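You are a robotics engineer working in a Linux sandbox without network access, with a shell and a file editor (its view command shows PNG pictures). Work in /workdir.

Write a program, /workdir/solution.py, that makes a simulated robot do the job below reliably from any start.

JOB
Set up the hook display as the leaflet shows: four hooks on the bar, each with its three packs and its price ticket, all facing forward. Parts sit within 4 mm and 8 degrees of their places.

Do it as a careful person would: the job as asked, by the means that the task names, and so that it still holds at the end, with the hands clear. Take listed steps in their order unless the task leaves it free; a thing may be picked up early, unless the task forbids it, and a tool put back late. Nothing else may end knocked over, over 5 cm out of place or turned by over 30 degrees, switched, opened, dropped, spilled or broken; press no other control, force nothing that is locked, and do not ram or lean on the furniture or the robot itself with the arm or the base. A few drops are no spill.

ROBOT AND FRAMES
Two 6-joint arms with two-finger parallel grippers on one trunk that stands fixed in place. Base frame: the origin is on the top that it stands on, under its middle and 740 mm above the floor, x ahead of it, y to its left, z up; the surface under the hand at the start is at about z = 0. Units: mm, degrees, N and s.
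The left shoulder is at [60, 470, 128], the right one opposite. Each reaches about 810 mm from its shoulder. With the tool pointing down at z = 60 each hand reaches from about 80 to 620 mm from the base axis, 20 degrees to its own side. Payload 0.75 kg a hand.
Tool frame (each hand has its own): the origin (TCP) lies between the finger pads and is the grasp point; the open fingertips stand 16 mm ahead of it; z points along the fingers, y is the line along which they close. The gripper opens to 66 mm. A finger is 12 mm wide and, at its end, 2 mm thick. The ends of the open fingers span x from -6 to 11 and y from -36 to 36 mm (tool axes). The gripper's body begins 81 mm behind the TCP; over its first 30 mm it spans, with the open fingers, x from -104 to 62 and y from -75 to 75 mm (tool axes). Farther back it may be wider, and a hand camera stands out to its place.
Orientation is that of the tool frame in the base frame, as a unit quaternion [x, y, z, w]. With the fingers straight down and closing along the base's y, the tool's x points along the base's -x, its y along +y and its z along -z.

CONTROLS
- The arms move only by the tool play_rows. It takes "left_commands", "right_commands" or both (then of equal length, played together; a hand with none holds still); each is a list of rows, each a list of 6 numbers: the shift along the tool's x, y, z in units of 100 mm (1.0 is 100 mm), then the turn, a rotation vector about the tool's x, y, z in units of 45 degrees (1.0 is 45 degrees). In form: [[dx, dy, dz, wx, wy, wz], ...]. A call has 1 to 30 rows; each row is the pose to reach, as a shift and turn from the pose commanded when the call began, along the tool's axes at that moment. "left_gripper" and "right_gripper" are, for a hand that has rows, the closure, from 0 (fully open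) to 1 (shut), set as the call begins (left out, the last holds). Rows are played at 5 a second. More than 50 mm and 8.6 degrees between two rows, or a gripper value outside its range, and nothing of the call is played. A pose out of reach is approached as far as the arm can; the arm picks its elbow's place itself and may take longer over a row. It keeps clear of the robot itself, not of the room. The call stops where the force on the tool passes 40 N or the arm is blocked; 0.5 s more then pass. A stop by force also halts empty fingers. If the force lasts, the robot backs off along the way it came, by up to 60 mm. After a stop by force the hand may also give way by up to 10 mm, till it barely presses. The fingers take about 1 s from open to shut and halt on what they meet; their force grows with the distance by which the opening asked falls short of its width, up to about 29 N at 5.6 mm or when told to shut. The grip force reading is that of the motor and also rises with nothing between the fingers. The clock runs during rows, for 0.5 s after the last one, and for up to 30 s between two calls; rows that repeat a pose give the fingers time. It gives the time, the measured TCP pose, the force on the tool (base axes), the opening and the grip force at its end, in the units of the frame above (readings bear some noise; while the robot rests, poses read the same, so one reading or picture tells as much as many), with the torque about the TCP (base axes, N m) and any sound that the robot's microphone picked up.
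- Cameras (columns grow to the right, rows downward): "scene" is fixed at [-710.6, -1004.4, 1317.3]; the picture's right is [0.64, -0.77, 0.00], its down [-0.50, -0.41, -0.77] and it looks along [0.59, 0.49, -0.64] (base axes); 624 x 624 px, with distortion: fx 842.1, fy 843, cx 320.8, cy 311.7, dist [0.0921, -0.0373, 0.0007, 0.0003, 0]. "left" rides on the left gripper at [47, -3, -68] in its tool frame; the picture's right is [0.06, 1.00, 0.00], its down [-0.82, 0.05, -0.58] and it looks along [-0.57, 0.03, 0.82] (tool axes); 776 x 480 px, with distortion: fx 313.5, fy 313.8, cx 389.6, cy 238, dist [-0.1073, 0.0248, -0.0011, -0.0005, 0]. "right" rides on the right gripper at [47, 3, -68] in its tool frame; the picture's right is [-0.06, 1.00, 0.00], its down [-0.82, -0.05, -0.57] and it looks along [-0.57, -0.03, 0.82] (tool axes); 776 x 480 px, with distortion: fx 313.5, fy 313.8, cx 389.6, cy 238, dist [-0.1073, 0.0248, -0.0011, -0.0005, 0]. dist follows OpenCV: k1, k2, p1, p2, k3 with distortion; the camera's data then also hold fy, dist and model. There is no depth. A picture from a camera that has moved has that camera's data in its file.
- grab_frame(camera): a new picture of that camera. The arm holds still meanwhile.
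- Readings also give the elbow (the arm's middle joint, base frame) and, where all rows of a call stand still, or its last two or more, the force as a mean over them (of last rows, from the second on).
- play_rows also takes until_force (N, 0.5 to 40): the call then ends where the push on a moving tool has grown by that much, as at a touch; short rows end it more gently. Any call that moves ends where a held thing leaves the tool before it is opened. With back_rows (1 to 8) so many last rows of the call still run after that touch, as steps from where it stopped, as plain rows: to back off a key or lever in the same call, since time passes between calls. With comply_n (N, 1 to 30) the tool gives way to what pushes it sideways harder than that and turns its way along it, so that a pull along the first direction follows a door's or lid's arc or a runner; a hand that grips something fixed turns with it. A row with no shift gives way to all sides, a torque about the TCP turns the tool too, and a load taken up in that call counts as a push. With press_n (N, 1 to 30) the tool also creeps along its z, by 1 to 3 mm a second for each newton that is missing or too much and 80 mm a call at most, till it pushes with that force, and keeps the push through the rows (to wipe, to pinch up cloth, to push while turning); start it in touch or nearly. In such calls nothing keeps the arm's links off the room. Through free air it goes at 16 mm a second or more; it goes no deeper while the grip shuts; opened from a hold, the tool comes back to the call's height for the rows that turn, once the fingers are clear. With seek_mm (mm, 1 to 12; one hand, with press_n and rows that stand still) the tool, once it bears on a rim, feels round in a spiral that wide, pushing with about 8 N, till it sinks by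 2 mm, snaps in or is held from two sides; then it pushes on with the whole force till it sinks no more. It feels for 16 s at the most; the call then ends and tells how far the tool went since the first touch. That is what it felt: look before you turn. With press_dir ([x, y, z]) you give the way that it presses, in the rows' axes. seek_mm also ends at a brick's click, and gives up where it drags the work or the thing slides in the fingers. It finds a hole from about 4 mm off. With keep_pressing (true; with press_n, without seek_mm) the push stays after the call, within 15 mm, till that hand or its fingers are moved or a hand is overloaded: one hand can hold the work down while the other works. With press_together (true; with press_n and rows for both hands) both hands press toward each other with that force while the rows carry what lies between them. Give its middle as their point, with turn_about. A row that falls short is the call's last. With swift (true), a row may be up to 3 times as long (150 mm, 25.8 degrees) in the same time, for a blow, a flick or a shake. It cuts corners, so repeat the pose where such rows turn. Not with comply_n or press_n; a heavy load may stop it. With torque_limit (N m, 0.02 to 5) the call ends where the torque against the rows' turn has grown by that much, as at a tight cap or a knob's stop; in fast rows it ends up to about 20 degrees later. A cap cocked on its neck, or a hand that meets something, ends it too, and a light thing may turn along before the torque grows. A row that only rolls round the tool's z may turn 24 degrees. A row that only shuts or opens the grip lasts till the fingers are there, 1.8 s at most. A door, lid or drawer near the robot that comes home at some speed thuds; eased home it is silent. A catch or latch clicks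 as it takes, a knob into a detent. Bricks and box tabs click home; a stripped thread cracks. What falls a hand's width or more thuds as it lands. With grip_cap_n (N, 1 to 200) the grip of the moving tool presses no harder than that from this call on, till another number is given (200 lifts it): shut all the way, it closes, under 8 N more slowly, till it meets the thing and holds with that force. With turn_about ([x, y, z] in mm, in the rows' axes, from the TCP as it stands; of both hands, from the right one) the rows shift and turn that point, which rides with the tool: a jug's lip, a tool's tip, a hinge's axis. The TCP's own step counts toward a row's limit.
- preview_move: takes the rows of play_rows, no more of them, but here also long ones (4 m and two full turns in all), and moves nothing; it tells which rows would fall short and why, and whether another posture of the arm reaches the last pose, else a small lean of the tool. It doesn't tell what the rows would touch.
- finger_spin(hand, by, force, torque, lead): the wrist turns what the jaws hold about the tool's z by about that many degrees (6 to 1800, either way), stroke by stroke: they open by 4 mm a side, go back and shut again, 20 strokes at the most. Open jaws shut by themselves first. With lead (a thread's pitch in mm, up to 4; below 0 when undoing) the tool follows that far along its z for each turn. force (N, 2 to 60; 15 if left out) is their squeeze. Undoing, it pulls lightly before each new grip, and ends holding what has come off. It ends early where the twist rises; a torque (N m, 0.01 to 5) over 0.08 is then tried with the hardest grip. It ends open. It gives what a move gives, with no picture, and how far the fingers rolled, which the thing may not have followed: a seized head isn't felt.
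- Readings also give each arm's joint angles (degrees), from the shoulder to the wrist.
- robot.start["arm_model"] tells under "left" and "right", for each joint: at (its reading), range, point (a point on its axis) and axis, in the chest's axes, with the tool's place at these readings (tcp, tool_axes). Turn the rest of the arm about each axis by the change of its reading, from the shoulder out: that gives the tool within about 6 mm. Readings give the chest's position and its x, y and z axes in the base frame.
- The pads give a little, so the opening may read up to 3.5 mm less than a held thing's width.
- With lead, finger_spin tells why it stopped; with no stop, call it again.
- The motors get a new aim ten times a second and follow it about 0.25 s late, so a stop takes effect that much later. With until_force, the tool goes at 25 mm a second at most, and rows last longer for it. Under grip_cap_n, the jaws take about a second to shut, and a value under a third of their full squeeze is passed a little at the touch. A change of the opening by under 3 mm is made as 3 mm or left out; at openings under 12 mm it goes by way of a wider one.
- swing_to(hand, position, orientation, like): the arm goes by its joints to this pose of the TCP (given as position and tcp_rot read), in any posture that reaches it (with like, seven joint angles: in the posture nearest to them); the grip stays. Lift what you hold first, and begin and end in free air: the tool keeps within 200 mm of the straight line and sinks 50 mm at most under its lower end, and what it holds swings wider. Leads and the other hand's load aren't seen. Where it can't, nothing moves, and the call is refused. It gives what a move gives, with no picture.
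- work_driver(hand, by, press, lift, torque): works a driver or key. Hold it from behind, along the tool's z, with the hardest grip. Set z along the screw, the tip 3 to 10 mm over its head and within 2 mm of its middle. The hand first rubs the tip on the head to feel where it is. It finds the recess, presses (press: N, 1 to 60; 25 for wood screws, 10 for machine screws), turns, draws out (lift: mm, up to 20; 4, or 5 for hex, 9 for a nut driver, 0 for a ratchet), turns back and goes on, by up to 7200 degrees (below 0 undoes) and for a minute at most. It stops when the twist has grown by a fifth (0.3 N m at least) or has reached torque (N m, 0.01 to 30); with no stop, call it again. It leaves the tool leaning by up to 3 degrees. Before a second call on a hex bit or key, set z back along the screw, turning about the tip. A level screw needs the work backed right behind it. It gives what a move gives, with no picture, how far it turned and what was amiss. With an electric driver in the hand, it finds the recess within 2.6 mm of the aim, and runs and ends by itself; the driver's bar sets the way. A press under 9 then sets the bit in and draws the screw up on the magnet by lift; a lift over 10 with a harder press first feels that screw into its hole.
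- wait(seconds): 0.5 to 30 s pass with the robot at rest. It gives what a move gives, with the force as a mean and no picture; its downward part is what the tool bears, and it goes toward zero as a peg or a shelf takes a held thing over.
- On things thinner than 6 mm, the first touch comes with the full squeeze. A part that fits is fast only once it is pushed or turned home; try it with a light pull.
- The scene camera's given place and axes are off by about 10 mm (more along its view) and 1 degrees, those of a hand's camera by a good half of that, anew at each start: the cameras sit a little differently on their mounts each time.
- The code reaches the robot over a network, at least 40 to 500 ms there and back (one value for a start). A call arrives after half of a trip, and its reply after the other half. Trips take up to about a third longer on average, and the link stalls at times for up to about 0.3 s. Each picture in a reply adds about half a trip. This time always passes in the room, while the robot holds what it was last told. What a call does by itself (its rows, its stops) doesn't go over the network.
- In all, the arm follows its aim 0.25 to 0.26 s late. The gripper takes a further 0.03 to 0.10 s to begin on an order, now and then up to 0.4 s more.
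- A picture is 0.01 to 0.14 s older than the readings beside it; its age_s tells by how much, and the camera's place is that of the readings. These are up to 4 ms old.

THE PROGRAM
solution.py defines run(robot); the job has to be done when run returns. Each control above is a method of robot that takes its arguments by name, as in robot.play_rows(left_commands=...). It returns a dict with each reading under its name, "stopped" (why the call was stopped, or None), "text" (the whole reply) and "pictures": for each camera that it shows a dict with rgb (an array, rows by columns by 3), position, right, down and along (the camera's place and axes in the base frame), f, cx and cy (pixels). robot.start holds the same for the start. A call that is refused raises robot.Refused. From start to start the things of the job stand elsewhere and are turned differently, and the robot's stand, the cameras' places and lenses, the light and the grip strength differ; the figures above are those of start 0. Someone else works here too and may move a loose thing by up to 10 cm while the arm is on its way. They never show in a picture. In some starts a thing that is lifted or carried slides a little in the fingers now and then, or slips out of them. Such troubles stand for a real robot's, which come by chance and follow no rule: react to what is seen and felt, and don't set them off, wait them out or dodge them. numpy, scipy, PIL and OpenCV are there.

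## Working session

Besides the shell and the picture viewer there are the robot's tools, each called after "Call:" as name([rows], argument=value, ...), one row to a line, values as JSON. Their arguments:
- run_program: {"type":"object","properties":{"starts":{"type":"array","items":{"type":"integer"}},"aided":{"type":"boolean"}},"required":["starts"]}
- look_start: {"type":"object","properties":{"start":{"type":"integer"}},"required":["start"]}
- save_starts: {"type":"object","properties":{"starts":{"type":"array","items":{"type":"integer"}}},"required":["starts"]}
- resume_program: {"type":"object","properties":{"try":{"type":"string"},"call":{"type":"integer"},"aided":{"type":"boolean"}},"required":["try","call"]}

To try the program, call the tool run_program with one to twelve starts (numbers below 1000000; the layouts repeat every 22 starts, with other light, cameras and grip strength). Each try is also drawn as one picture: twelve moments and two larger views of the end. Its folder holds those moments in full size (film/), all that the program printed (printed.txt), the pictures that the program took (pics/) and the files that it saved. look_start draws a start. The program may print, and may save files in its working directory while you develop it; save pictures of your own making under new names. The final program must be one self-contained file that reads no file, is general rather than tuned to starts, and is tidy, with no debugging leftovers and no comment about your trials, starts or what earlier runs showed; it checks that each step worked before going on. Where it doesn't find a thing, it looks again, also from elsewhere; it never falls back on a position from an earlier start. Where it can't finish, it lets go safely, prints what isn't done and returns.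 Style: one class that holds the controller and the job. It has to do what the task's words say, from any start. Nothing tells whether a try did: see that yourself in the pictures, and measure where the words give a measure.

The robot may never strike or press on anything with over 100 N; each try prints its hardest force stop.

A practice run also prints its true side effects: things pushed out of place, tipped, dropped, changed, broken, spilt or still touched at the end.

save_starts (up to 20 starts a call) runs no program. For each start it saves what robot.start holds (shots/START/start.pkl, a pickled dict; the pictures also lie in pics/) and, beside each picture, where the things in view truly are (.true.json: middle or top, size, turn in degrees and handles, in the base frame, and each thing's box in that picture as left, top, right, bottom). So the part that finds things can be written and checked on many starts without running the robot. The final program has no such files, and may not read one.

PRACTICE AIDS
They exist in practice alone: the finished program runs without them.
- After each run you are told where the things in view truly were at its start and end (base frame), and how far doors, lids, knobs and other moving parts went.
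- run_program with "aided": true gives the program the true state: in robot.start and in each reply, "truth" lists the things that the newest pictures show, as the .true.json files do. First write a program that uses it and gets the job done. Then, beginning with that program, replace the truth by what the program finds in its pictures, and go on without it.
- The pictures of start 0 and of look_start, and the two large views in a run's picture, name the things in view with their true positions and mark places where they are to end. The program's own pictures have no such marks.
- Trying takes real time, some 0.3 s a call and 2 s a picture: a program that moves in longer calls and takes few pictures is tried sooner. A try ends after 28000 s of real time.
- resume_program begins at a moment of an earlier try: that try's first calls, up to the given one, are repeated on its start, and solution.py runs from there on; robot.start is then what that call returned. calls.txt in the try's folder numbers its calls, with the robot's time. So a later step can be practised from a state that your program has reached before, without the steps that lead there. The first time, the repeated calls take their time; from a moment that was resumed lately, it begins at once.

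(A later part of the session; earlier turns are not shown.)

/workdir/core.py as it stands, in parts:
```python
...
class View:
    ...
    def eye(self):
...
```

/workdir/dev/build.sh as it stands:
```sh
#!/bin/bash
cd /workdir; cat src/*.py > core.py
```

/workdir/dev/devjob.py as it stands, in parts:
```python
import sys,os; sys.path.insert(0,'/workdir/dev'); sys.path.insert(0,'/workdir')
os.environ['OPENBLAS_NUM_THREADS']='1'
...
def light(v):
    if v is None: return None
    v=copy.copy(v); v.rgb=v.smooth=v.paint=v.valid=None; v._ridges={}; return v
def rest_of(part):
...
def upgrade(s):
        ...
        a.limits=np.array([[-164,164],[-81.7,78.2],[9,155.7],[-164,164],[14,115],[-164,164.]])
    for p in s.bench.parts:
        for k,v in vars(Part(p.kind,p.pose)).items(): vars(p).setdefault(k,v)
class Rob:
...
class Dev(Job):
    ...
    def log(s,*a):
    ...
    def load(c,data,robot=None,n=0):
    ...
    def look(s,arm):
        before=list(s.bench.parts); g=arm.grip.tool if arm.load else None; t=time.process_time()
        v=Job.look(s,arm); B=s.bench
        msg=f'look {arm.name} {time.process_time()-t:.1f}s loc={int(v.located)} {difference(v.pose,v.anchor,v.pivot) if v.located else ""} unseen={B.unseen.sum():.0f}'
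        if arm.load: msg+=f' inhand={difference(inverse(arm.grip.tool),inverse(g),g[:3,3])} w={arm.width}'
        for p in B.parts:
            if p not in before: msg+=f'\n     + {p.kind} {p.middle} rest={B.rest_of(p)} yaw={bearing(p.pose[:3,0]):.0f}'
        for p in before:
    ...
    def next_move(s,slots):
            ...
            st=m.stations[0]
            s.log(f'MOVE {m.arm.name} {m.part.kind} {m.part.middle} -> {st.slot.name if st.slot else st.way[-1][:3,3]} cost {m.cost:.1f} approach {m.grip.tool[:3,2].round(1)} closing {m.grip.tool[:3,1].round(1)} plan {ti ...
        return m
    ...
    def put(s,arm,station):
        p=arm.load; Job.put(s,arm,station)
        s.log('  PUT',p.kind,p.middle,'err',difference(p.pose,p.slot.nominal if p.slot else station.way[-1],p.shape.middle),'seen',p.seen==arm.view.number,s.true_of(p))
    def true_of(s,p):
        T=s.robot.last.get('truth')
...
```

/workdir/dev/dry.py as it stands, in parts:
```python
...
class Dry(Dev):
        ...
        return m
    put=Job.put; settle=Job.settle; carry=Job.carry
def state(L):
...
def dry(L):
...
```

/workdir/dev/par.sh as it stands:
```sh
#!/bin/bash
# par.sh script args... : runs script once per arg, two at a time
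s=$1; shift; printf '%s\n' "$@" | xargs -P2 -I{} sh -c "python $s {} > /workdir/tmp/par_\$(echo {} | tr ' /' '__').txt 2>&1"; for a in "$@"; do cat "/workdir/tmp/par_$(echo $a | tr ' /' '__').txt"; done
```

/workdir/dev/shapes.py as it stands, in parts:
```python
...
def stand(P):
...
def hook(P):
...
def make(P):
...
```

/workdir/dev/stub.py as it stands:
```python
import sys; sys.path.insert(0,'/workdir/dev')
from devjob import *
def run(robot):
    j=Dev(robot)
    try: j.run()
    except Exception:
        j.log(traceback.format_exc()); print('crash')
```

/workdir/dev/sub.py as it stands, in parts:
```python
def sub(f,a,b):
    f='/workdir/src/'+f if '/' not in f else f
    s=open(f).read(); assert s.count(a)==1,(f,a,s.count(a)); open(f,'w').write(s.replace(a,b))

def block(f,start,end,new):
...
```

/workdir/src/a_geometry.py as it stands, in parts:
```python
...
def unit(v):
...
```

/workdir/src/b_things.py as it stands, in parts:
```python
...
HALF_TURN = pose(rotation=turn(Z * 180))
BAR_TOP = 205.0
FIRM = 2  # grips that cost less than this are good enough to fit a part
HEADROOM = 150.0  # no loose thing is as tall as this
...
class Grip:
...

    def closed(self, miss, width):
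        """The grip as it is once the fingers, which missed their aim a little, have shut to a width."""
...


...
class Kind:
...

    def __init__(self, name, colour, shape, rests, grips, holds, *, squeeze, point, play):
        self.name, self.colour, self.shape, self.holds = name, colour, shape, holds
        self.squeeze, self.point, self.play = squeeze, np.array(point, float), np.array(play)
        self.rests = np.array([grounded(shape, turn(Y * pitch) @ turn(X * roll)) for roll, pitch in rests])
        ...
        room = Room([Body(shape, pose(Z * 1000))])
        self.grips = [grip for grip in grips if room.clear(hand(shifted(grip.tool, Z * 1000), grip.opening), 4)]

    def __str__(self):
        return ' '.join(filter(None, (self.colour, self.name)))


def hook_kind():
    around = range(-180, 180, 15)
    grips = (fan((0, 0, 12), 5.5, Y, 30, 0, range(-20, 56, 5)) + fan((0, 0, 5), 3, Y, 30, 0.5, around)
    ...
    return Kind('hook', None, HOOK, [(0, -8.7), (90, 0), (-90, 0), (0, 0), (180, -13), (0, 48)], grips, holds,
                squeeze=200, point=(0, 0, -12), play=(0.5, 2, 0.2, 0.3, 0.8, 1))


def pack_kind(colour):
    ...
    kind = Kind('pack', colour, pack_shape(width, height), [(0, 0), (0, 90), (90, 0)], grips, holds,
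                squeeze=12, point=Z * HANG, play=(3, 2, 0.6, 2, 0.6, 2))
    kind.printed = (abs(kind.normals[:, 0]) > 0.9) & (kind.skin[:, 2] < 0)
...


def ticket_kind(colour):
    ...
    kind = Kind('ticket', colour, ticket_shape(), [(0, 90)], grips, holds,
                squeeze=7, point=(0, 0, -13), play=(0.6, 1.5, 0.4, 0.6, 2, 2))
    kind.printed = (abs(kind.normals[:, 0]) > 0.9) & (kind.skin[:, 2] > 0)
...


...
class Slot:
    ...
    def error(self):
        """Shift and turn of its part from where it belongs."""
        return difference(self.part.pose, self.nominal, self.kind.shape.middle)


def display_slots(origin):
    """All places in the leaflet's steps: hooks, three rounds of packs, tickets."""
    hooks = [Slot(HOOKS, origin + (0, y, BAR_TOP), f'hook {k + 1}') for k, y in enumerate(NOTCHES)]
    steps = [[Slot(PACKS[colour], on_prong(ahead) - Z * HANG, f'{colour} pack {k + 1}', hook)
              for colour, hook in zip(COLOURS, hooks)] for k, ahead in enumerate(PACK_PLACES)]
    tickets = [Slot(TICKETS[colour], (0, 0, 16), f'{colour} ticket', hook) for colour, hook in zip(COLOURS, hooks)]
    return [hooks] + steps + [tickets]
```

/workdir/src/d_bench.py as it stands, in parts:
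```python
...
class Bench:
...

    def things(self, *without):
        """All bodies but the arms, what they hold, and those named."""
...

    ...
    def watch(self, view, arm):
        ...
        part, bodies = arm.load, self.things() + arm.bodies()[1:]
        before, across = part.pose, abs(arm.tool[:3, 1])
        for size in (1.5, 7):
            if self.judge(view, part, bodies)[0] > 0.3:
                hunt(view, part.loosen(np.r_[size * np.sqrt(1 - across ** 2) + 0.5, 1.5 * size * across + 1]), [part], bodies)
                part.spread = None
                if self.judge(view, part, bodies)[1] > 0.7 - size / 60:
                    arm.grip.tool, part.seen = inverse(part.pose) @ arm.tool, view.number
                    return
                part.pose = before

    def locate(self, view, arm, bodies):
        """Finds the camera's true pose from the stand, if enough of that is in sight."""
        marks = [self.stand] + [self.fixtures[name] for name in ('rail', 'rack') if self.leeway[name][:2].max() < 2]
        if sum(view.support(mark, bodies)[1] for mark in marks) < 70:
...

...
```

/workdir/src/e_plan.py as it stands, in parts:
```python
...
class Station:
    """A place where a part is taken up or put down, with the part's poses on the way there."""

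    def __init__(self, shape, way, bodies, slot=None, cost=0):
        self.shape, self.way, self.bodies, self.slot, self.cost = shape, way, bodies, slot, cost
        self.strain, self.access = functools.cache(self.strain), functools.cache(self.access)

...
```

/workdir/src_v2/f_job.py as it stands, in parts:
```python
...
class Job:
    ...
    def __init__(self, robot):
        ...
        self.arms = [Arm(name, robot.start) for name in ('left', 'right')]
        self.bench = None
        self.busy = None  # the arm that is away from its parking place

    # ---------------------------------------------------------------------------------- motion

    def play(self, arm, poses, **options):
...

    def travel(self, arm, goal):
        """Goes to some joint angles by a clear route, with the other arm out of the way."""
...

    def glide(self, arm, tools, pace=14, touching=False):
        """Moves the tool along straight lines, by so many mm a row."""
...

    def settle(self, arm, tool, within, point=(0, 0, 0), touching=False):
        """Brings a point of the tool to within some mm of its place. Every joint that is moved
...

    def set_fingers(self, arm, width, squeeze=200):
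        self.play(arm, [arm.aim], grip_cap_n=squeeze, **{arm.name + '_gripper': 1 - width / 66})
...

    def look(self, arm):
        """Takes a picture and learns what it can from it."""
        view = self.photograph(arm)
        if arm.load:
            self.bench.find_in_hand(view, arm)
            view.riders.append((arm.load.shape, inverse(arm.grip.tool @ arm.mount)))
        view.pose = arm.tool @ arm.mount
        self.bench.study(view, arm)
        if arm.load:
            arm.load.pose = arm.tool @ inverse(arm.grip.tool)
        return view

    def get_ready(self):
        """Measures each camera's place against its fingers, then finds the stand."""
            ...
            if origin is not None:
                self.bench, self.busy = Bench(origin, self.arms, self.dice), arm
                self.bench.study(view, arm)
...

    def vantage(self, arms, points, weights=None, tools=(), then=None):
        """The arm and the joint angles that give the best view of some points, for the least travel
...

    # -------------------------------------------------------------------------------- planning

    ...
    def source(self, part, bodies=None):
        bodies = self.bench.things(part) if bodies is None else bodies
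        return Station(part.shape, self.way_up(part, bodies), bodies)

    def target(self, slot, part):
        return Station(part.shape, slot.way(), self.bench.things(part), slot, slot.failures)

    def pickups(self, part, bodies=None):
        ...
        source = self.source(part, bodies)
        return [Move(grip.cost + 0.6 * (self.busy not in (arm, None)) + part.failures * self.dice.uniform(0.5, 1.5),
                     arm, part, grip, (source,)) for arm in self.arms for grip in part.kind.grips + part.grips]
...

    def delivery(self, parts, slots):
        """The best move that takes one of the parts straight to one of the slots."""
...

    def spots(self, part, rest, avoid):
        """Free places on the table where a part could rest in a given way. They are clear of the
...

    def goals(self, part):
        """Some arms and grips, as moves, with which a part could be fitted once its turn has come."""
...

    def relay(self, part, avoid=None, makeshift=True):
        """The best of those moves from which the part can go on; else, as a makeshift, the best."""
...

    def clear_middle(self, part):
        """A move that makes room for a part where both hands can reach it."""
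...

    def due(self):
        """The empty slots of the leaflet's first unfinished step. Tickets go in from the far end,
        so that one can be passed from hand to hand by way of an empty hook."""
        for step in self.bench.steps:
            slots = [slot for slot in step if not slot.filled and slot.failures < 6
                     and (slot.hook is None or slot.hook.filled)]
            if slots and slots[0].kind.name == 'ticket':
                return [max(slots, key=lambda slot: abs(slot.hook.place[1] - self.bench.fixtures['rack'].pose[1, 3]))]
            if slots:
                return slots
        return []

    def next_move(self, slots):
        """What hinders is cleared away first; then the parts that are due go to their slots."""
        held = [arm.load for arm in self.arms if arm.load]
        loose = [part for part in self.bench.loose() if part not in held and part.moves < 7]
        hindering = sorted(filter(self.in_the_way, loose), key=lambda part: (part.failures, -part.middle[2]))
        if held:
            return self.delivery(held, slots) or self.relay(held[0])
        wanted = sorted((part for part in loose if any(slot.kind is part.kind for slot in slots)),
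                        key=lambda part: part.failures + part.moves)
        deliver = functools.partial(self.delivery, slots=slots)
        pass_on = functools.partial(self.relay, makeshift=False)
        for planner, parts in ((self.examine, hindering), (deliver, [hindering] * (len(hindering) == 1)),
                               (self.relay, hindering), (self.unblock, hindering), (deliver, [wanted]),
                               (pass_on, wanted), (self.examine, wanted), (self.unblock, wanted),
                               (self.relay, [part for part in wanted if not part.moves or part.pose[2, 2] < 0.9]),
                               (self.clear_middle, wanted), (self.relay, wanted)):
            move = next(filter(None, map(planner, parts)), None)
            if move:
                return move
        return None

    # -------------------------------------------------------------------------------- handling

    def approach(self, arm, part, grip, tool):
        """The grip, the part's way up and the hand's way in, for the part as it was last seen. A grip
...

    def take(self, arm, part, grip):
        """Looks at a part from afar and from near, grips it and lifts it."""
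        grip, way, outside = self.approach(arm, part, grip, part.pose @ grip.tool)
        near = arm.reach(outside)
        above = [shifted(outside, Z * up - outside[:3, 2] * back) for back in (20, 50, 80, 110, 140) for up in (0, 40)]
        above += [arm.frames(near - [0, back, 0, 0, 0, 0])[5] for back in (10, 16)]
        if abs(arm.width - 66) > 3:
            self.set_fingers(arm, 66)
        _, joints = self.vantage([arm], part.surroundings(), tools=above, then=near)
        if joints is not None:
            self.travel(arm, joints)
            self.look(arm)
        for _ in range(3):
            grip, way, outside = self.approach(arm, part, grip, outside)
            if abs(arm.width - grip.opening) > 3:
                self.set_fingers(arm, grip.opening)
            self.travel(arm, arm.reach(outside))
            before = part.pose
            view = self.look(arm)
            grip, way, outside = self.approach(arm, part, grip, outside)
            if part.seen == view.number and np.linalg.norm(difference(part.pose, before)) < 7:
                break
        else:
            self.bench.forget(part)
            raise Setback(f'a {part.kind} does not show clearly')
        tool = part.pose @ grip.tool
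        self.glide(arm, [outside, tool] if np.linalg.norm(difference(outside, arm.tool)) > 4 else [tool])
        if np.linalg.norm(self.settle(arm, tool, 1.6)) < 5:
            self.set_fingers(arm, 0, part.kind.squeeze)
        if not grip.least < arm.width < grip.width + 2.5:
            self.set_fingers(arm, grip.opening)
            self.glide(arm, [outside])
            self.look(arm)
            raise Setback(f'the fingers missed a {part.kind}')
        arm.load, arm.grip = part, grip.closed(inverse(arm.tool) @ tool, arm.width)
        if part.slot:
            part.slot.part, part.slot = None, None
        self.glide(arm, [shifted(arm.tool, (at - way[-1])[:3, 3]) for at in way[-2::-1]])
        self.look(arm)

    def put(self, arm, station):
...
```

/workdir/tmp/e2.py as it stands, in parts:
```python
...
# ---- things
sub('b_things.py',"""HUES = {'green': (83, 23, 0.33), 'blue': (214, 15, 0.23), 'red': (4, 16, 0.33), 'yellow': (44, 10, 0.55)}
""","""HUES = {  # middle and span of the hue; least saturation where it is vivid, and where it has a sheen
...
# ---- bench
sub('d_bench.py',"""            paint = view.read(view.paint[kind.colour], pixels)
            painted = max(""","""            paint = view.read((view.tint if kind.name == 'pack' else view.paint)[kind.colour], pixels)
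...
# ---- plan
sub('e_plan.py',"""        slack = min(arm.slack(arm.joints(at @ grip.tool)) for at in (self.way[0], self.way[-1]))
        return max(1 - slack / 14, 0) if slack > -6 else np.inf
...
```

```bash
cd /workdir && cat > tmp/e3.py <<'E'
import sys; sys.path.insert(0,'dev')
from sub import *
F='f_job.py'
sub(F,"""        self.bench = None
        self.busy = None  # the arm that is away from its parking place
""","""        self.bench = None

    def other(self, arm):
        return self.arms[arm is self.arms[0]]
""")
block(F,"    def travel(self","    def glide(self",'''    def go(self, arm, goal):
        """Goes to some joint angles by a clear route."""
        room = Room(self.bench.things() + self.other(arm).bodies())
        waypoints = None if goal is None else route(arm, arm.angles, goal, room, self.dice)
        if waypoints is None:
            raise Setback(f'the {arm.name} arm finds no clear route')
        arm.away = True
        self.swing(arm, waypoints)
        arm.away = goal is not arm.parked

    def travel(self, arm, goal):
        """The same, with the other arm out of the way unless that holds something."""
        other = self.other(arm)
        if other.away and not other.load:
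            self.go(other, other.parked)
        self.go(arm, goal)

''')
block(F,"    def settle(self","    def set_fingers(self",'''    def settle(self, arm, tool, within, point=(0, 0, 0)):
        """Brings a point of the tool to within some mm of its place, along each base axis. Every joint
        that is moved stops a little off its aim, so only those that matter are. Returns the miss."""
        weights = np.r_[np.ones(3) / within, np.ones(3) * 0.5]
        for attempt in range(12):
            miss = difference(tool, arm.tool, point)
            if np.linalg.norm(miss * weights) < 0.9 + attempt / 10 or attempt == (11 if np.linalg.norm(miss) < 5 else 3):
                break
            levers = leverage(arm.read[:3, :3] @ point) @ arm.levers(arm.angles)[0] * weights[:, None]
            choices = []
            for used in list(itertools.product((0, 1), repeat=6))[1:]:
                step = np.linalg.solve((levers * used).T @ (levers * used) + np.eye(6) * 0.02,
                                       (levers * used).T @ (miss * weights))
                choices.append((np.sum((levers @ step - miss * weights) ** 2) + np.sum((0.12 * levers * used) ** 2)
                                + 9 * np.sum((abs(step) < 0.09) * used), step))
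            self.follow(arm, [arm.angles + min(choices, key=lambda choice: choice[0])[1]])
        return difference(tool, arm.tool, point)[:3]

''')
block(F,"    def look(self","    def get_ready(self",'''    def look(self, arm):
        """Takes a picture and learns what it can from it."""
        view = self.photograph(arm)
        if arm.load:
            self.bench.find_in_hand(view, arm)
            view.riders.append((arm.load.shape, inverse(arm.grip.tool @ arm.mount)))
        view.pose = arm.tool @ arm.mount
        self.bench.study(view, arm)
        if arm.load:
            arm.load.pose = arm.tool @ inverse(arm.grip.tool)
        return view

''')
sub(F,"self.bench, self.busy = Bench(origin, self.arms, self.dice), arm","self.bench, arm.away = Bench(origin, self.arms, self.dice), True")
block(F,"    def vantage(self","    # -------------------------------------------------------------------------------- planning",'''    def outlooks(self, arm, points, heading=180, tilts=(-25, 30), ranges=(230, 420)):
        """Some poses of the tool, within reach, in which its camera is aimed at these points."""
        tools = []
        for target in self.dice.choice(points, 600):
            axes = pointing(self.dice.uniform(-heading, heading), self.dice.uniform(*tilts))
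            ray = axes @ unit(np.array([self.dice.uniform(-0.7, -0.1), self.dice.uniform(-0.3, 0.3), 1]))
            tool = pose(target - ray * self.dice.uniform(*ranges) - axes @ arm.mount[:3, 3], axes)
            if HEADROOM + 25 < tool[2, 3] < 400 and len(tools) < 50 and arm.slack(arm.joints(tool)) > 4:
                tools.append(tool)
        return tools

    def vantage(self, choices, points, then=None):
        """Of some tool poses for each arm, the arm and the joint angles that give the best view of
        some points, for the least travel to there and on to where the arm is to go then."""
        holders = [body for arm in self.arms if arm.load for body in arm.bodies()]
        bodies, options = self.bench.things() + holders, []
        for arm, tools in choices.items():
            view = copy.copy(arm.view)
            for tool in tools:
                view.pose, joints = tool @ arm.mount, arm.joints(tool)
                effort = travel_length(arm.angles, joints) + 700 * self.other(arm).away
                if then is not None:
                    effort += 3 * travel_length(joints, then)
                options.append((self.bench.coverage(view, points, bodies).mean() / (1500 + effort), arm, tool))
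        room, holder = Room(bodies), Room(holders)
        for gain, arm, tool in sorted(options, key=lambda option: -option[0]):
            joints = arm.reach(tool)
            if gain > 0 and joints is not None:
                placed = arm.laden(joints)
                if height(placed) == HEADROOM and room.clear(placed, 18) and holder.clear(placed, 60):
                    return arm, joints
        return None, None

    def survey(self):
        """Looks about till every part is found and has been seen well, or looking brings no more."""
        bench = self.bench
        for count in range(36):
            unsure, missing = [part for part in bench.parts if part.unsure], bench.missing()
            points = [bench.cells] + [part.surroundings() for part in unsure]
            if count % 3 == 2 and any(kind.name == 'ticket' for kind in missing):
                points += [apply(at, Z * 35) for at in bench.sockets()] * 6
            weights, points = bench.unseen * bool(missing), np.vstack(points)
            if not unsure and weights.sum() < 2:
                break
            weights = np.r_[weights, [4] * (len(points) - len(weights))]
            points = self.dice.choice(points, 300, p=weights / weights.sum())
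            arm, joints = self.vantage({arm: self.outlooks(arm, points) for arm in self.arms}, points)
            if arm is None:
                break
            self.travel(arm, joints)
            view = self.look(arm)
            for part in unsure:
                part.looks += bench.coverage(view, part.middle[None], [])[0] + 0.15
            bench.unseen *= 0.95

''')
sub(F,'''        bodies = self.bench.things(part) if bodies is None else bodies
        return Station''','''        bodies = self.bench.things(part) if bodies is None else bodies
        for arm in self.arms:
            if arm.load is part:
                return Station(part.shape, [part.pose], bodies + arm.bodies()[1:])
        return Station''')
sub(F,"0.6 * (self.busy not in (arm, None))","0.6 * self.other(arm).away")
block(F,"    def delivery(self","    def spots(self",'''    def delivery(self, parts, slots, bearable=np.inf):
        """The best move that takes one of the parts straight to one of the slots, unless it is too awkward."""
        moves = []
        for part in parts:
            pickups = [move for move in self.pickups(part) if move.grip.cost < FIRM]
            for target in (self.target(slot, part) for slot in slots if slot.kind is part.kind):
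                moves += [move._replace(cost=move.cost + target.cost, stations=(target,) + move.stations)
                          for move in pickups]
        move = cheapest(moves)
        return move if move and move.cost < bearable + 2 * move.part.moves else None

''')
block(F,"    def goals(self","    def relay(self",'''    def goals(self, part, arms, grips):
        """Some of these arms and grips, as moves, with which a part could be fitted once its turn has come."""
        bench, goals = self.bench, []
        slots = [slot for slot in bench.slots if slot.kind is part.kind and not slot.filled]
        for slot, arm in itertools.product(slots if part.kind is HOOKS else slots[:1], arms):
            target = Station(part.shape, slot.way(), bench.lasting(part))
            goals += itertools.islice(feasible([Move(grip.cost, arm, part, grip, (target,)) for grip in grips]), 6)
        return goals

    def relays(self, part, avoid=None):
        """Yields moves that put a part down elsewhere, the best first, each with whether the part
        could be taken to a slot from there."""
        goals, pickups = self.goals(part, self.arms, part.kind.firm), self.pickups(part)
        for rest in part.kind.rests[:3]:
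            suited = [move for move in pickups if lowest([(HAND, rest @ move.grip.tool)]) > 8]
            by_arm = [feasible([move for move in suited if move.arm is arm]) for arm in self.arms]
            spots, tried = None, set()
            while len(tried) < 16 and (firsts := [move for moves in by_arm for move in itertools.islice(moves, 10)]):
                spots, moves = self.spots(part, rest, avoid) if spots is None else spots, []
                for spot in spots:
                    onward = min((goal.cost + spot.strain(goal.arm, goal.grip) for goal in goals), default=np.inf)
                    far = np.linalg.norm((spot.way[-1] - part.pose)[:2, 3]) / 700
                    aside = np.linalg.norm((spot.way[-1][:3, 3] - self.bench.middle)[:2]) / 150
                    moves += [move._replace(cost=move.cost + spot.cost + far + min(onward, 8 + aside), stations=(spot,))
                              for move in firsts if spot not in tried]
                for move in feasible(moves, 400, tried):
                    tried.add(move.stations[0])
                    yield move, any(feasible([goal._replace(stations=move.stations) for goal in goals]))
            if tried:
                return

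''')
sub(F,'''    def clear_middle(self''','''    def meeting(self, giving, takings):
        """A move like a given one, to a place in the air where the other hand can take the part over."""
        def beside(move, at):
            links = move.arm.links(at @ move.grip.tool, move.grip.width)
            return Station(shape, [at], self.bench.things(move.part) + [Body(*link) for link in links])

        shape, options = giving.part.shape, []
        for axes in Rotation.random(1500, rng=self.dice).as_matrix():
            place = Station(shape, [pose(self.bench.middle + self.dice.uniform((-50, -60, 200), (20, 60, 290)), axes)], [])
            if (strain := place.strain(giving.arm, giving.grip)) < 0.5:
                for taking in takings:
                    upward = sum((axes[2] @ move.grip.tool[:3, 2] + 1) ** 2 for move in (giving, taking))
                    options.append((taking.cost + strain + place.strain(taking.arm, taking.grip) + upward, place, taking))
        found = []
        for cost, place, taking in sorted(options, key=lambda option: option[0])[:40]:
            at = place.way[0]
            for one, other in itertools.permutations((giving, taking)):
                if cost < np.inf:
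                    cost += beside(other, at).access(one.arm, one.grip)[0]
            found.append((cost, at, taking))
        cost, at, taking = min(found, key=lambda entry: entry[0], default=(np.inf, None, None))
        if cost == np.inf:
            return None
        place = Station(shape, [at], self.bench.things(giving.part), taking=taking)
        return giving._replace(cost=giving.cost + cost, stations=(place,))

    def handover(self, part):
        """A move that passes a part to the other hand, which can then fit it, or else pass it back."""
        pickups, firm = self.pickups(part), part.kind.firm
        givings = [move for arm in self.arms
                   for move in itertools.islice(feasible([move for move in pickups if move.arm is arm]), 25)]
        goals = self.goals(part, self.arms, firm)
        for back, giving in itertools.product((False, True), sorted(givings, key=lambda move: move.cost)):
            taker = self.other(giving.arm)
            if any((goal.arm is taker) != back for goal in goals):
                grips = [grip for grip in firm if grip.suits(giving.grip)]
                if back:
                    takings = [Move(grip.cost, taker, part, grip, ()) for grip in grips if sum(map(grip.suits, firm)) > 11]
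                else:
                    takings = [goal for goal in self.goals(part, [taker], grips)
                               if goal.cost < min(best.cost for best in goals) + 2]
                if takings and (move := self.meeting(giving, sorted(takings, key=lambda taking: taking.cost)[:8])):
                    return move
        return None

    def clear_middle(self''')
block(F,"    def due(self","    def approach(self",'''    def due(self):
        """The empty slots of the leaflet's first unfinished step."""
        for step in self.bench.steps:
            slots = [slot for slot in step if slot.failures < 6 and self.bench.is_open(slot)]
            if slots:
                return slots
        return []

    def next_move(self, slots):
        """What hinders is cleared away first; then the parts that are due go to their slots."""
        held = [arm.load for arm in self.arms if arm.load]
        loose = [part for part in self.bench.loose() if part.moves < 7 and not held]
        hindering = sorted(filter(self.in_the_way, loose), key=lambda part: (part.failures, -part.middle[2]))
        wanted = sorted((part for part in held or loose if any(slot.kind is part.kind for slot in slots)),
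                        key=lambda part: part.failures + part.moves)
        deliver = functools.partial(self.delivery, slots=slots)
        deliver_well = functools.partial(deliver, bearable=4.5)
        pass_on = functools.partial(self.relay, makeshift=False)
        direct = (deliver_well, [wanted]), (pass_on, wanted), (self.handover, wanted), (deliver, [wanted])
        for planner, parts in (*direct, (self.relay, held)) if held else (
                (self.examine, hindering), (deliver_well, [hindering] * (len(hindering) == 1)),
                (self.relay, hindering), (self.unblock, hindering), *direct,
                (self.examine, wanted), (self.unblock, wanted),
                (self.relay, [part for part in wanted if not part.moves or part.pose[2, 2] < 0.9]),
                (self.clear_middle, wanted), (self.relay, wanted)):
            move = next(filter(None, map(planner, parts)), None)
            if move:
                return move
        return None

    # -------------------------------------------------------------------------------- handling

''')
block(F,"    def take(self",None,'''    def take(self, arm, part, grip):
        """Looks at a part from afar and from near, grips it and lifts it."""
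        grip, way, outside = self.approach(arm, part, grip, part.pose @ grip.tool)
        near, giver = arm.reach(outside), self.other(arm)
        tools = [shifted(outside, Z * up - outside[:3, 2] * back) for back in (20, 50, 80, 110, 140) for up in (0, 40)]
        tools += [arm.frames(near - [0, back, 0, 0, 0, 0])[5] for back in (10, 16)]
        tools += self.outlooks(arm, part.surroundings(), tilts=(-25, 60 if giver.load else 30))
        if abs(arm.width - 66) > 3:
            self.set_fingers(arm, 66)
        _, joints = self.vantage({arm: tools}, part.surroundings(), near)
        if joints is not None:
            self.travel(arm, joints)
            self.look(arm)
        for _ in range(3):
            grip, way, outside = self.approach(arm, part, grip, outside)
            if abs(arm.width - grip.opening) > 3:
                self.set_fingers(arm, grip.opening)
            self.travel(arm, arm.reach(outside))
            before = part.pose
            view = self.look(arm)
            grip, way, outside = self.approach(arm, part, grip, outside)
            if part.seen == view.number and np.linalg.norm(difference(part.pose, before)) < 7:
                break
        else:
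            if not giver.load:
                self.bench.forget(part)
            raise Setback(f'a {part.kind} does not show clearly')
        self.grasp(arm, part, grip, outside)
        if giver.load:
            self.let_go(giver, Station(part.shape, way, self.bench.things() + arm.bodies()[1:]))
        else:
            self.glide(arm, [shifted(arm.tool, (at - way[-1])[:3, 3]) for at in way[-2::-1]])
        self.look(arm)

    def grasp(self, arm, part, grip, outside):
        """Goes in from a pose outside and closes the fingers on a part. Fingertips that are to be
        near the table are set down on it."""
        tool = part.pose @ grip.tool
        above = shifted(tool, Z * max(3 - lowest(hand(tool, grip.opening)), 0))
        self.glide(arm, [outside, above] if np.linalg.norm(difference(outside, arm.tool)) > 4 else [above])
        if np.linalg.norm(self.settle(arm, above, 1.6)) < 5:
            if above[2, 3] > tool[2, 3]:
                self.glide(arm, [between(above, tool, 1.8)], 3, True)
            self.set_fingers(arm, 0, part.kind.squeeze(grip))
        if not grip.least < arm.width < grip.width + 2.5:
            self.set_fingers(arm, grip.opening)
            self.glide(arm, [outside])
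            self.look(arm)
            raise Setback(f'the fingers missed a {part.kind}')
        arm.load, arm.grip = part, grip.closed(inverse(arm.tool) @ tool, arm.width)
        if part.slot:
            part.slot.part, part.slot = None, None

    def let_go(self, arm, station):
        """Opens the fingers and draws the hand back."""
        part, grip = arm.load, copy.copy(arm.grip)
        outside, tool = station.way_in(arm, grip), station.way[-1] @ grip.tool
        arm.load = None
        part.leave(station.slot)
        self.set_fingers(arm, grip.opening, part.kind.squeeze(grip))
        self.glide(arm, [shifted(arm.tool, -28 * tool[:3, 2] if outside is None else (outside - tool)[:3, 3])])

    def put(self, arm, station):
        """Brings the load to a slot, a spot or the other hand, lets go of it there and looks at it."""
        part, slot, taking = arm.load, station.slot, station.taking
        self.travel(arm, arm.reach(station.way[0] @ arm.grip.tool))
        for _ in range(4):
            self.look(arm)
            station = Station(part.shape, slot.way() if slot else station.way, self.bench.things(), slot)
            if station.way_in(arm, arm.grip) is None or not (slot or station.rooms[0].clear([(part.shape, station.way[0])], 10)):
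                raise Setback(f'the {part.kind} cannot be put down as it is held')
            if np.linalg.norm(difference(station.way[0], part.pose, part.shape.middle)) < 6:
                break
            self.carry(arm, station.way[:1])
        if taking:
            self.take(taking.arm, part, taking.grip)
            return
        if slot:
            {'hook': self.seat, 'pack': self.thread, 'ticket': self.insert}[part.kind.name](arm, slot)
        else:
            self.set_down(arm, station.way[-1])
        self.let_go(arm, station)
        self.look(arm)

    def carry(self, arm, way, within=None):
        """Moves the load through some poses of its own. Returns by how much it misses the last."""
        self.glide(arm, [at @ arm.grip.tool for at in way], 10)
        return self.align(arm, way[-1], within)

    def align(self, arm, at, within=None):
        """By how much the load misses a pose, after it was brought to within some mm of it."""
        tool, point = at @ arm.grip.tool, apply(inverse(arm.grip.tool), arm.load.kind.point)
        return difference(tool, arm.tool, point)[:3] if within is None else self.settle(arm, tool, within, point)

    def lower(self, arm, at, rise):
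        """Moves the load slowly to some mm above a pose. Returns how much higher it stays."""
        self.glide(arm, [at @ pose(Z * rise) @ arm.grip.tool], 3, True)
        return -self.align(arm, at @ pose(Z * rise))[2]

    def set_down(self, arm, at):
        """Sets the load on the table."""
        self.carry(arm, [shifted(at, Z * 6)], 2.5)
        self.lower(arm, shifted(at, Z * -1.5), 0)
        arm.load.pose = pose(arm.load.pose[:3, 3] * [1, 1, 0] + at[:3, 3] * Z, at[:3, :3])

    def seat(self, arm, slot):
        """Lowers a hook into its notch on the bar."""
        way = slot.way()
        for _ in range(4):
            self.carry(arm, way[1:2], 2)
            self.look(arm)
            self.align(arm, way[1], (1, 0.8, 3))
            if self.lower(arm, way[2], 8) < 4:
                self.fine_tune(arm, slot)
                self.look(arm)
                if arm.load.pose[2, 3] < way[2][2, 3] + 2.5:
                    return
        self.carry(arm, way[1::-1])
        raise Setback('a hook does not go onto the bar')

    def thread(self, arm, slot):
        """Slides a pack along the prong to its place."""
        way = slot.way()
        self.align(arm, way[0], (4, 1.5, 1.5))
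        for stage in (way[1:3], way[3:4]):
            if np.linalg.norm(self.carry(arm, stage)) > 6:
                self.carry(arm, way[2::-1])
                raise Setback('a pack does not go onto the prong')
        self.look(arm)
        self.fine_tune(arm, slot)

    def fine_tune(self, arm, slot):
        """Brings a hook to the very middle of its notch, or a pack to its very place along the prong."""
        end = slot.way()[-1]
        if slot.kind is HOOKS:
            self.carry(arm, [shifted(end, Z * 3)], (3, 0.5, 3))
            self.lower(arm, end, -1.5)
        else:
            self.carry(arm, [end], (0.5, 1.8, 1.5))

    def keep_watch(self, arm):
        """Brings the other hand to where its camera has the front of this one's load in view."""
        watcher, part = self.other(arm), arm.load
        points = apply(part.pose, part.kind.skin[part.kind.normals[:, 0] < -0.9][::6] - X * 2)
        tools = [tool for _ in range(3) for tool in self.outlooks(watcher, points, 50, (20, 80), (190, 340))]
        joints = self.vantage({watcher: tools}, points)[1]
        if joints is not None:
            self.set_fingers(watcher, 66)
            self.go(watcher, joints)

    def insert(self, arm, slot):
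        """Sticks a ticket into its hook. It taps about till the stem sinks in, while the other hand watches."""
        def measure():
            self.look(arm)
            self.look(self.other(arm))

        self.keep_watch(arm)
        self.carry(arm, slot.way()[1:2])
        for tap in range(30):
            if tap % 3 == 0:
                measure()
            end = slot.way()[-1] @ pose(self.dice.normal(size=3) * (1, 1.3, 0) * min(tap / 12, 0.9))
            self.carry(arm, [end @ pose(Z * 16)], (0.8, 0.8, 2))
            if all(self.lower(arm, end, rise) < stuck for rise, stuck in ((9, 2), (5, 3), (-1, 6))):
                measure()
                if np.linalg.norm(self.align(arm, slot.way()[-1])) < 5:
                    return
            self.carry(arm, slot.way()[1:2])
        self.carry(arm, slot.way()[:1])
        raise Setback('a ticket does not go into its hook')

    def correct(self, slot):
        """Takes hold of a part that sits too far off its place, and sets it right."""
        part = slot.part
        slot.adjustments += 1
        station = Station(part.shape, [part.pose], self.bench.things(part), slot)
        move = cheapest([Move(grip.cost + travel_length(arm.angles, arm.joints(part.pose @ grip.tool)) / 100,
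                              arm, part, grip, (station,)) for arm in self.arms for grip in part.kind.firm])
        if move:
            arm, outside = move.arm, station.way_in(move.arm, move.grip)
            self.set_fingers(arm, move.grip.opening)
            self.travel(arm, arm.reach(outside))
            if self.look(arm).number == part.seen and slot.astray:
                self.grasp(arm, part, move.grip, outside)
                self.carry(arm, [shifted(part.pose, Z * 3)])
                self.look(arm)
                (self.insert if part.kind.name == 'ticket' else self.fine_tune)(arm, slot)
                self.let_go(arm, station)
                self.look(arm)

    # ------------------------------------------------------------------------------------ work

    def advance(self):
        """Makes one move toward the finished display. False once there is none left to make."""
        bench = self.bench
        if not any(arm.load for arm in self.arms):
            self.survey()
            for slot in bench.slots:
                if slot.astray and slot.adjustments < 3:
                    self.correct(slot)
                    return True
        slots = self.due()
        if not slots:
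            return False
        move = self.next_move(slots)
        if move is None:
            for slot in slots:
                slot.failures += 1
            bench.unseen[:] = 1
            return True
        station = move.stations[0]
        try:
            if not move.arm.load:
                self.take(move.arm, move.part, move.grip)
            if station.way_in(move.arm, copy.copy(move.arm.grip)) is not None:
                self.put(move.arm, station)
        except Setback:
            (station.slot if move.arm.load and station.slot else move.part).failures += 1
            raise
        return True

    def work(self):
        for _ in range(120):
            try:
                if not self.advance():
                    break
            except Setback as setback:
                print(f'Setback: {setback}.')

    def finish(self):
        """Puts down what is still held, gets the hands clear and tells how things stand."""
        for arm in sorted(self.arms, key=lambda arm: not arm.load) * 3:
            try:
                if arm.load and (move := self.relay(arm.load)):
                    self.put(arm, move.stations[0])
                if arm.away:
                    self.go(arm, arm.parked)
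            except Setback as setback:
                print(f'Setback: {setback}.')
        undone = [slot.name for slot in self.bench.slots if not slot.done]
        print('Not done: ' + ', '.join(undone) + '.' if undone else 'The display is set up.')

    def run(self):
        if not self.get_ready():
            print('Not done: the stand is nowhere to be seen.')
            return
        self.work()
        self.bench.doubt_all()
        self.work()
        self.finish()


def run(robot):
    Job(robot).run()
''')
T='b_things.py'
sub(T,'''        self.squeeze, self.point, self.play = squeeze, np.array(point, float), np.array(play)''','''        self.squeezes, self.point, self.play = squeezes, np.array(point, float), np.array(play)''')
sub(T,"*, squeeze, point","*, squeezes, point")
sub(T,'''grip.opening), 4)]

''','''grip.opening), 4)]
        self.firm = [grip for grip in self.grips if grip.cost < FIRM]

    def squeeze(self, grip):
        """How hard the fingers may press: one force for a thin wall, one for anything else."""
        return self.squeezes[bool(grip.width > 6)]

''')
sub(T,"squeeze=200,","squeezes=(200, 200),"); sub(T,"squeeze=12,","squeezes=(18, 12),"); sub(T,"squeeze=7,","squeezes=(200, 7),")
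sub(T,'''    def closed(self''','''    def suits(self, other):
        """Whether one hand can hold the part in this way while the other holds it in that."""
        room = Room([Body(*link) for link in hand(shifted(self.tool, Z * 1000), self.opening)])
        return room.clear(hand(shifted(other.tool, Z * 1000), other.opening), 9)

    def closed(self''')
sub(T,'''        return difference(self.part.pose, self.nominal, self.kind.shape.middle)
''','''        return difference(self.part.pose, self.nominal, self.kind.shape.middle)

    @property
    def done(self):
        return self.filled and (np.linalg.norm(self.error().reshape(2, 3), axis=1) < TOLERANCE).all()

    @property
    def astray(self):
        """Whether its part sits so near the limits, or beyond, that it should be set right. A hook
        has to leave most of the tolerance to its packs."""
        if not self.filled:
            return False
        error = self.error()
        if self.kind is HOOKS:
            return abs(error[1]) > 1.1
        if self.kind.name == 'pack':
            return abs(error[0]) > 1 and np.linalg.norm(abs(error[:3]) + 0.8 * X) > TOLERANCE[0] - 0.3
        return np.linalg.norm(error[3:]) > TOLERANCE[1] - 1 or error[2] > 3
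''')
sub(T,"BAR_TOP = 205.0\n","TOLERANCE = (4, 8)  # mm and degrees\nBAR_TOP = 205.0\n")
B='d_bench.py'
sub(B,'''    def things(self''','''    def is_open(self, slot):
        """Whether a slot is empty and can be filled: its hook hangs, and no pack hangs in front of it."""
        return not slot.filled and (slot.hook is None or slot.hook.filled and not any(
            other.kind is slot.kind and other.filled and other.place[0] < slot.place[0] for other in self.slots))

    def doubt_all(self):
        """Has every part looked at once more."""
        for part in self.parts:
            part.doubt_left, part.looks = 0.26, 2

    def things(self''')
block(B,"        before, across = part.pose","    def locate(self",'''        before, across = part.pose, abs(arm.tool[:3, 1])
        slop = 0.5 if view.located and arm.view.located else 3
        for size in (1.5, 7):
            if self.judge(view, part, bodies)[0] > 0.3:
                spread = np.r_[size * np.sqrt(1 - across ** 2) + slop, 1.5 * size * across + 0.7 + slop / 2]
                hunt(view, part.loosen(spread), [part], bodies)
                part.spread = None
                if self.judge(view, part, bodies)[1] > 0.7 - size / 60:
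                    arm.grip.tool, part.seen = inverse(part.pose) @ arm.tool, view.number
                    return
                part.pose = before

''')
P='e_plan.py'
sub(P,'''    """A place where a part is taken up or put down, with the part's poses on the way there."""

    def __init__(self, shape, way, bodies, slot=None, cost=0):
        self.shape, self.way, self.bodies, self.slot, self.cost = shape, way, bodies, slot, cost
''','''    """A place where a part is taken up, put down or handed over, with the part's poses on the way there."""

    def __init__(self, shape, way, bodies, slot=None, cost=0, taking=None):
        self.shape, self.way, self.bodies, self.slot, self.cost = shape, way, bodies, slot, cost
        self.taking = taking  # the other hand's move
''')
E
python tmp/e3.py && python - <<'E'
import sys; sys.path.insert(0,'/workdir/dev')
from sub import *
D='/workdir/dev/devjob.py'
sub(D,"v.rgb=v.smooth=v.paint=v.valid=None","v.rgb=v.smooth=v.paint=v.tint=v.valid=None")
sub(D,"""    for p in s.bench.parts:
        for k,v in vars(Part""","""        vars(a).setdefault('away',getattr(s,'busy',None) is a)
    for x in s.bench.slots: vars(x).setdefault('adjustments',0)
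    for p in s.bench.parts:
        for k,v in vars(Part""")
block(D,"    def settle(s","    def next_move(s",'''    def settle(s,arm,tool,within,point=(0,0,0)):
        n=s.robot.n; m0=difference(tool,arm.tool,point)
        m=Job.settle(s,arm,tool,within,point)
        s.log(f'  settle({within}) {m0} -> {difference(tool,arm.tool,point)} in {s.robot.n-n}'); return m
    def carry(s,arm,way,within=None):
        m=Job.carry(s,arm,way,within)
        s.log(f'  carry to {way[-1][:3,3]} miss {m} F={np.array(s.robot.last.get(arm.name+"_contact_force",0))}'); return m
    def lower(s,arm,at,rise):
        m=Job.lower(s,arm,at,rise)
        s.log(f'  lower to {at[:3,3]} +{rise} miss {s.align(arm,at@pose(Z*rise))} F={np.array(s.robot.last.get(arm.name+"_contact_force",0))}'); return m
    def correct(s,slot):
        s.log('CORRECT',slot.name,slot.error()); p=slot.part; Job.correct(s,slot)
        s.log('  CORRECTED',slot.name,slot.filled and slot.error(),s.true_of(p))
    def finish(s):
        Job.finish(s)
        for x in s.bench.slots: s.log('FINAL',x.name,x.filled and x.error(),x.done)
''')
sub(D,"{st.slot.name if st.slot else st.way[-1][:3,3]}","{st.slot.name if st.slot else st.way[-1][:3,3]}{\" HANDOVER\" if st.taking else \"\"}")
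sub(D,"""        p=arm.load; Job.put(s,arm,station)
""","""        p=arm.load; Job.put(s,arm,station)
        if station.taking: return
""")
sub(D,"""        for p in B.parts:
            if p not in before""","""        o=s.other(arm)
        if o.load: msg+=f' watch={difference(o.load.pose,op,o.load.kind.point)} {o.load.seen==v.number}'
        for p in B.parts:
            if p not in before""")
sub(D,"t=time.process_time()\n        v=Job.look","t=time.process_time(); op=s.other(arm).load and s.other(arm).load.pose\n        v=Job.look")
R='/workdir/dev/dry.py'
sub(R,"put=Job.put; settle=Job.settle; carry=Job.carry","def grasp(s,arm,part,grip,outside): s.cur=grip; Job.grasp(s,arm,part,grip,outside)\n    put=Job.put; settle=Job.settle; carry=Job.carry; lower=Job.lower")
E
dev/build.sh; time python dev/dry.py 0 -v 2>&1 | grep -v took | cut -c1-170 | tail -42
```

```text
[c3] MOVE left blue pack [351.9   7.4  61.6] -> [239.9  61.7  91.7] cost 0.6 approach [ 0.  0. -1.] closing [0. 1. 0.] plan 1.8s
[c4] MOVE right yellow pack [ 390.9 -112.    56.9] -> [ 314.9 -363.3   81.7] cost 2.0 approach [ 0.5  0.  -0.9] closing [-0. -1. -0.] plan 1.2s
[c6] MOVE right yellow pack [284.1 -81.9  56.5] -> [ 164.9 -213.3   81.7] cost 0.7 approach [ 0.3  0.  -1. ] closing [0. 1. 0.] plan 1.1s
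[c7] MOVE left hook [312.6 107.6  22.8] -> hook 1 cost 3.9 approach [ 0.2  0.  -1. ] closing [-0. -1. -0.] plan 0.6s
[c7] MOVE left hook [614.  243.9  22.4] -> hook 2 cost 2.8 approach [ 0.6  0.  -0.8] closing [0. 1. 0.] plan 0.2s
[c8] MOVE right hook [ 85.3 180.   22.9] -> hook 3 cost 4.4 approach [ 0.   0.5 -0.9] closing [1. 0. 0.] plan 0.1s
[c8] MOVE left hook [279.2 317.7  22.9] -> [135.4  68.7  31.2] cost 3.2 approach [ 0.2  0.  -1. ] closing [0. 1. 0.] plan 0.5s
[c9] MOVE right hook [89.9 86.7 16.7] -> hook 4 cost 2.7 approach [ 0.2  0.  -1. ] closing [0. 1. 0.] plan 0.3s
[c10] MOVE right red pack [ 257.8 -267.3   67.2] -> red pack 1 cost 0.3 approach [ 0.3  0.  -1. ] closing [-0. -1. -0.] plan 0.4s
[c11] MOVE right yellow pack [ 330.7 -506.3   56.8] -> yellow pack 1 cost 0.5 approach [ 0.3  0.  -1. ] closing [-0. -1. -0.] plan 0.4s
[c12] MOVE left blue pack [239.9  61.7  62. ] -> blue pack 1 cost 0.9 approach [ 0.3  0.  -1. ] closing [-0. -1. -0.] plan 0.4s
[c13] MOVE left green pack [170.6 -28.2  52.2] -> green pack 1 cost 0.5 approach [ 0.3  0.  -1. ] closing [-0. -1. -0.] plan 0.6s
[c14] MOVE left blue pack [268.  439.9  61.7] -> blue pack 2 cost 0.5 approach [ 0.3  0.  -1. ] closing [-0. -1. -0.] plan 0.3s
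[c15] MOVE right yellow pack [ 314.9 -363.3   57. ] -> yellow pack 2 cost 1.1 approach [ 0.3  0.  -1. ] closing [-0. -1. -0.] plan 0.3s
[c16] MOVE left red pack [161.9 329.   66.5] -> red pack 2 cost 1.9 approach [ 0.7  0.  -0.7] closing [0. 1. 0.] plan 0.5s
[c17] MOVE right green pack [ 212.1 -119.6   51.4] -> [189.9 -88.3  71.7] cost 1.3 approach [ 0.3  0.  -1. ] closing [0. 1. 0.] plan 0.6s
[c17] MOVE left green pack [189.9 -88.3  52. ] -> green pack 2 cost 1.1 approach [ 0.3  0.  -1. ] closing [-0. -1. -0.] plan 0.3s
[c18] MOVE left blue pack [370.1 441.6  60.7] -> blue pack 3 cost 1.8 approach [ 0.2  0.  -1. ] closing [0. 1. 0.] plan 0.3s
[c19] MOVE right yellow pack [ 164.9 -213.3   57. ] -> yellow pack 3 cost 1.1 approach [ 0.3  0.  -1. ] closing [-0. -1. -0.] plan 0.2s
[c20] MOVE left red pack [434.9 414.3  66.4] -> red pack 3 cost 4.4 approach [ 0.6  0.  -0.8] closing [-0. -1. -0.] plan 0.2s
[c20] MOVE right green pack [  80.8 -317.6   51.2] -> [214.9 -88.3  71.7] cost 1.7 approach [ 0.  0. -1.] closing [0. 1. 0.] plan 0.4s
[c21] MOVE left green pack [214.9 -88.3  52. ] -> green pack 3 cost 1.1 approach [ 0.3  0.  -1. ] closing [-0. -1. -0.] plan 0.3s
[c22] MOVE right yellow ticket [ 477.5 -326.3   26.9] -> yellow ticket cost 1.1 approach [ 0.   0.3 -0.9] closing [1. 0. 0.] plan 0.2s
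[c23] MOVE right red ticket [ 477.5 -422.6   26.9] -> red ticket cost 1.4 approach [ 0.   0.6 -0.8] closing [1. 0. 0.] plan 0.2s
[c25] MOVE right green ticket [ 421.6 -421.7   26.9] -> [211.1   6.8 276. ] HANDOVER cost 3.2 approach [ 0.  0. -1.] closing [1. 0. 0.] plan 1.5s
[c26] MOVE left green ticket [203.    7.1 281.9] -> green ticket cost 0.0 approach [ 0.  -0.9 -0.5] closing [1. 0. 0.] plan 0.0s
[c28] NO MOVE for ['blue ticket'] missing []
0 moves 26 rows 4395 looks 161 cpu 28 undone ['blue ticket'] parts 20
real	0m28.234s
user	0m27.589s
sys	0m0.153s
```

```bash
cd /workdir && cat > tmp/e4.py <<'E'
import sys; sys.path.insert(0,'dev')
from sub import *
F='f_job.py'
block(F,"    def goals(self","    def relays(self",'''    def goals(self, part, most):
        """Some arms and grips, as moves, with which a part could be fitted once its turn has come."""
        bench, goals = self.bench, []
        slots = [slot for slot in bench.slots if slot.kind is part.kind and not slot.filled]
        for slot, arm in itertools.product(slots if part.kind is HOOKS else slots[:1], self.arms):
            target = Station(part.shape, slot.way(), bench.lasting(part))
            goals += itertools.islice(feasible([Move(grip.cost, arm, part, grip, (target,)) for grip in part.kind.firm]), most)
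        return goals

''')
sub(F,"self.goals(part, self.arms, part.kind.firm), self","self.goals(part, 6), self")
block(F,"    def meeting(self","    def clear_middle(self",'''    def meeting(self, giving, taking):
        """A move that begins as one does and leads to a place in the air where another can take over."""
        def rate(at):
            place = Station(shape, [at], [])
            return sum(place.strain(move.arm, move.grip) + (at[2] @ move.grip.tool[:, 2] + 1) ** 2
                       for move in (giving, taking))

        shape, bodies = giving.part.shape, self.bench.things(giving.part)
        poses = [pose(self.bench.middle + self.dice.uniform((-50, -60, 190), (20, 60, 280)), axes)
                 for axes in Rotation.random(1500, rng=self.dice).as_matrix()]
        for at in sorted(poses, key=rate)[:12]:
            cost = rate(at)
            for one, other in itertools.permutations((giving, taking)):
                links = [Body(*link) for link in other.arm.links(at @ other.grip.tool, other.grip.width)]
                cost += Station(shape, [at], bodies + links).access(one.arm, one.grip)[0]
            if cost < 2.5:
                return giving._replace(cost=giving.cost + cost, stations=(Station(shape, [at], bodies, taking=taking),))
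        return None

    def handover(self, part):
        """A move that passes a part to the other hand, which can then fit it, or else pass it back."""
        def returns():
            for arm, grip in itertools.product(self.arms, part.kind.firm):
                goal = next((goal for goal in goals if goal.arm is not arm and grip.suits(goal.grip)), None)
                if goal:
                    yield Move(grip.cost + goal.cost, arm, part, grip, ())

        pickups, goals = self.pickups(part), sorted(self.goals(part, 60), key=lambda move: move.cost)
        givings = [move for arm in self.arms
                   for move in itertools.islice(feasible([move for move in pickups if move.arm is arm]), 60)]
        for takings in (goals, returns()) if givings else ():
            pairs = sorted(((giving, taking) for taking in takings for giving in givings if giving.arm is not taking.arm),
                           key=lambda pair: pair[0].cost + 1.5 * pair[1].cost)
            for pair in itertools.islice((pair for pair in pairs[:6000] if pair[0].grip.suits(pair[1].grip)), 20):
                if move := self.meeting(*pair):
                    return move
        return None

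''')
E
python tmp/e4.py; dev/build.sh; time python dev/dry.py 0 -v 2>&1 | grep -v took | cut -c1-170 | tail -8
```

```text
[c21] MOVE left green pack [214.9 -88.3  52. ] -> green pack 3 cost 1.1 approach [ 0.3  0.  -1. ] closing [-0. -1. -0.] plan 0.3s
[c22] MOVE right yellow ticket [ 477.5 -326.3   26.9] -> yellow ticket cost 1.1 approach [ 0.   0.3 -0.9] closing [1. 0. 0.] plan 0.2s
[c23] MOVE right red ticket [ 477.5 -422.6   26.9] -> red ticket cost 1.4 approach [ 0.   0.6 -0.8] closing [1. 0. 0.] plan 0.2s
[c25] MOVE right green ticket [ 421.6 -421.7   26.9] -> [199.5 -34.2 257.9] HANDOVER cost 2.1 approach [ 0.   0.8 -0.6] closing [1. 0. 0.] plan 1.9s
[c26] MOVE left green ticket [198.3 -32.  267.6] -> green ticket cost 0.0 approach [ 0.  -0.3 -0.9] closing [1. 0. 0.] plan 0.0s
[c28] MOVE right blue ticket [ 421.8 -325.5   26.9] -> [247.9 -28.7 241.8] HANDOVER cost 2.2 approach [ 0.   0.6 -0.8] closing [1. 0. 0.] plan 1.5s
[c28] MOVE left blue ticket [246.7 -30.2 251.6] -> blue ticket cost 0.3 approach [ 0.  -0.5 -0.9] closing [-1.  0.  0.] plan 0.0s
0 moves 28 rows 4706 looks 174 cpu 29 undone [] parts 20
real	0m29.085s
user	0m28.545s
sys	0m0.119s
```

```bash
cd /workdir && cp dev/stub.py solution.py && (nohup nice -n 15 dev/par.sh dev/dry.py $(seq 1 21) > tmp/dryall.txt 2>&1 &) ; sleep 420; cat tmp/par_{1,2,3,4,5,6,7,8,9,10,11,12,13,14,15,16,17,18,19,20,21}.txt | cut -c1-200 | tail -40
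```

```text
1 moves 26 rows 4186 looks 161 cpu 54 undone ['red ticket'] parts 20
2 moves 30 rows 4917 looks 184 cpu 126 undone [] parts 20
3 moves 31 rows 4999 looks 189 cpu 83 undone [] parts 20
4 moves 31 rows 4902 looks 184 cpu 64 undone [] parts 20
5 moves 29 rows 4756 looks 180 cpu 28 undone [] parts 20
6 moves 26 rows 4351 looks 166 cpu 51 undone [] parts 20
7 moves 28 rows 4674 looks 175 cpu 45 undone [] parts 20
8 moves 31 rows 4720 looks 189 cpu 31 undone [] parts 20
9 moves 9 rows 1292 looks 51 cpu 56 undone ['hook 3', 'green pack 1', 'blue pack 1'] parts 20
10 moves 29 rows 4570 looks 179 cpu 48 undone [] parts 20
11 moves 29 rows 4793 looks 179 cpu 47 undone [] parts 20
12 moves 29 rows 4802 looks 179 cpu 51 undone [] parts 20
13 moves 30 rows 4747 looks 184 cpu 30 undone [] parts 20
14 moves 26 rows 4299 looks 165 cpu 30 undone [] parts 20
17 moves 30 rows 4548 looks 174 cpu 23 undone [] parts 20
18 moves 11 rows 1706 looks 61 cpu 58 undone ['hook 2', 'green pack 1', 'blue pack 1'] parts 20
19 moves 9 rows 1354 looks 51 cpu 31 undone ['hook 4', 'green pack 1', 'blue pack 1'] parts 19
Setback: the left arm finds no clear route.
20 moves 28 rows 4180 looks 159 cpu 24 undone [] parts 20
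21 moves 26 rows 4040 looks 155 cpu 36 undone [] parts 20
```

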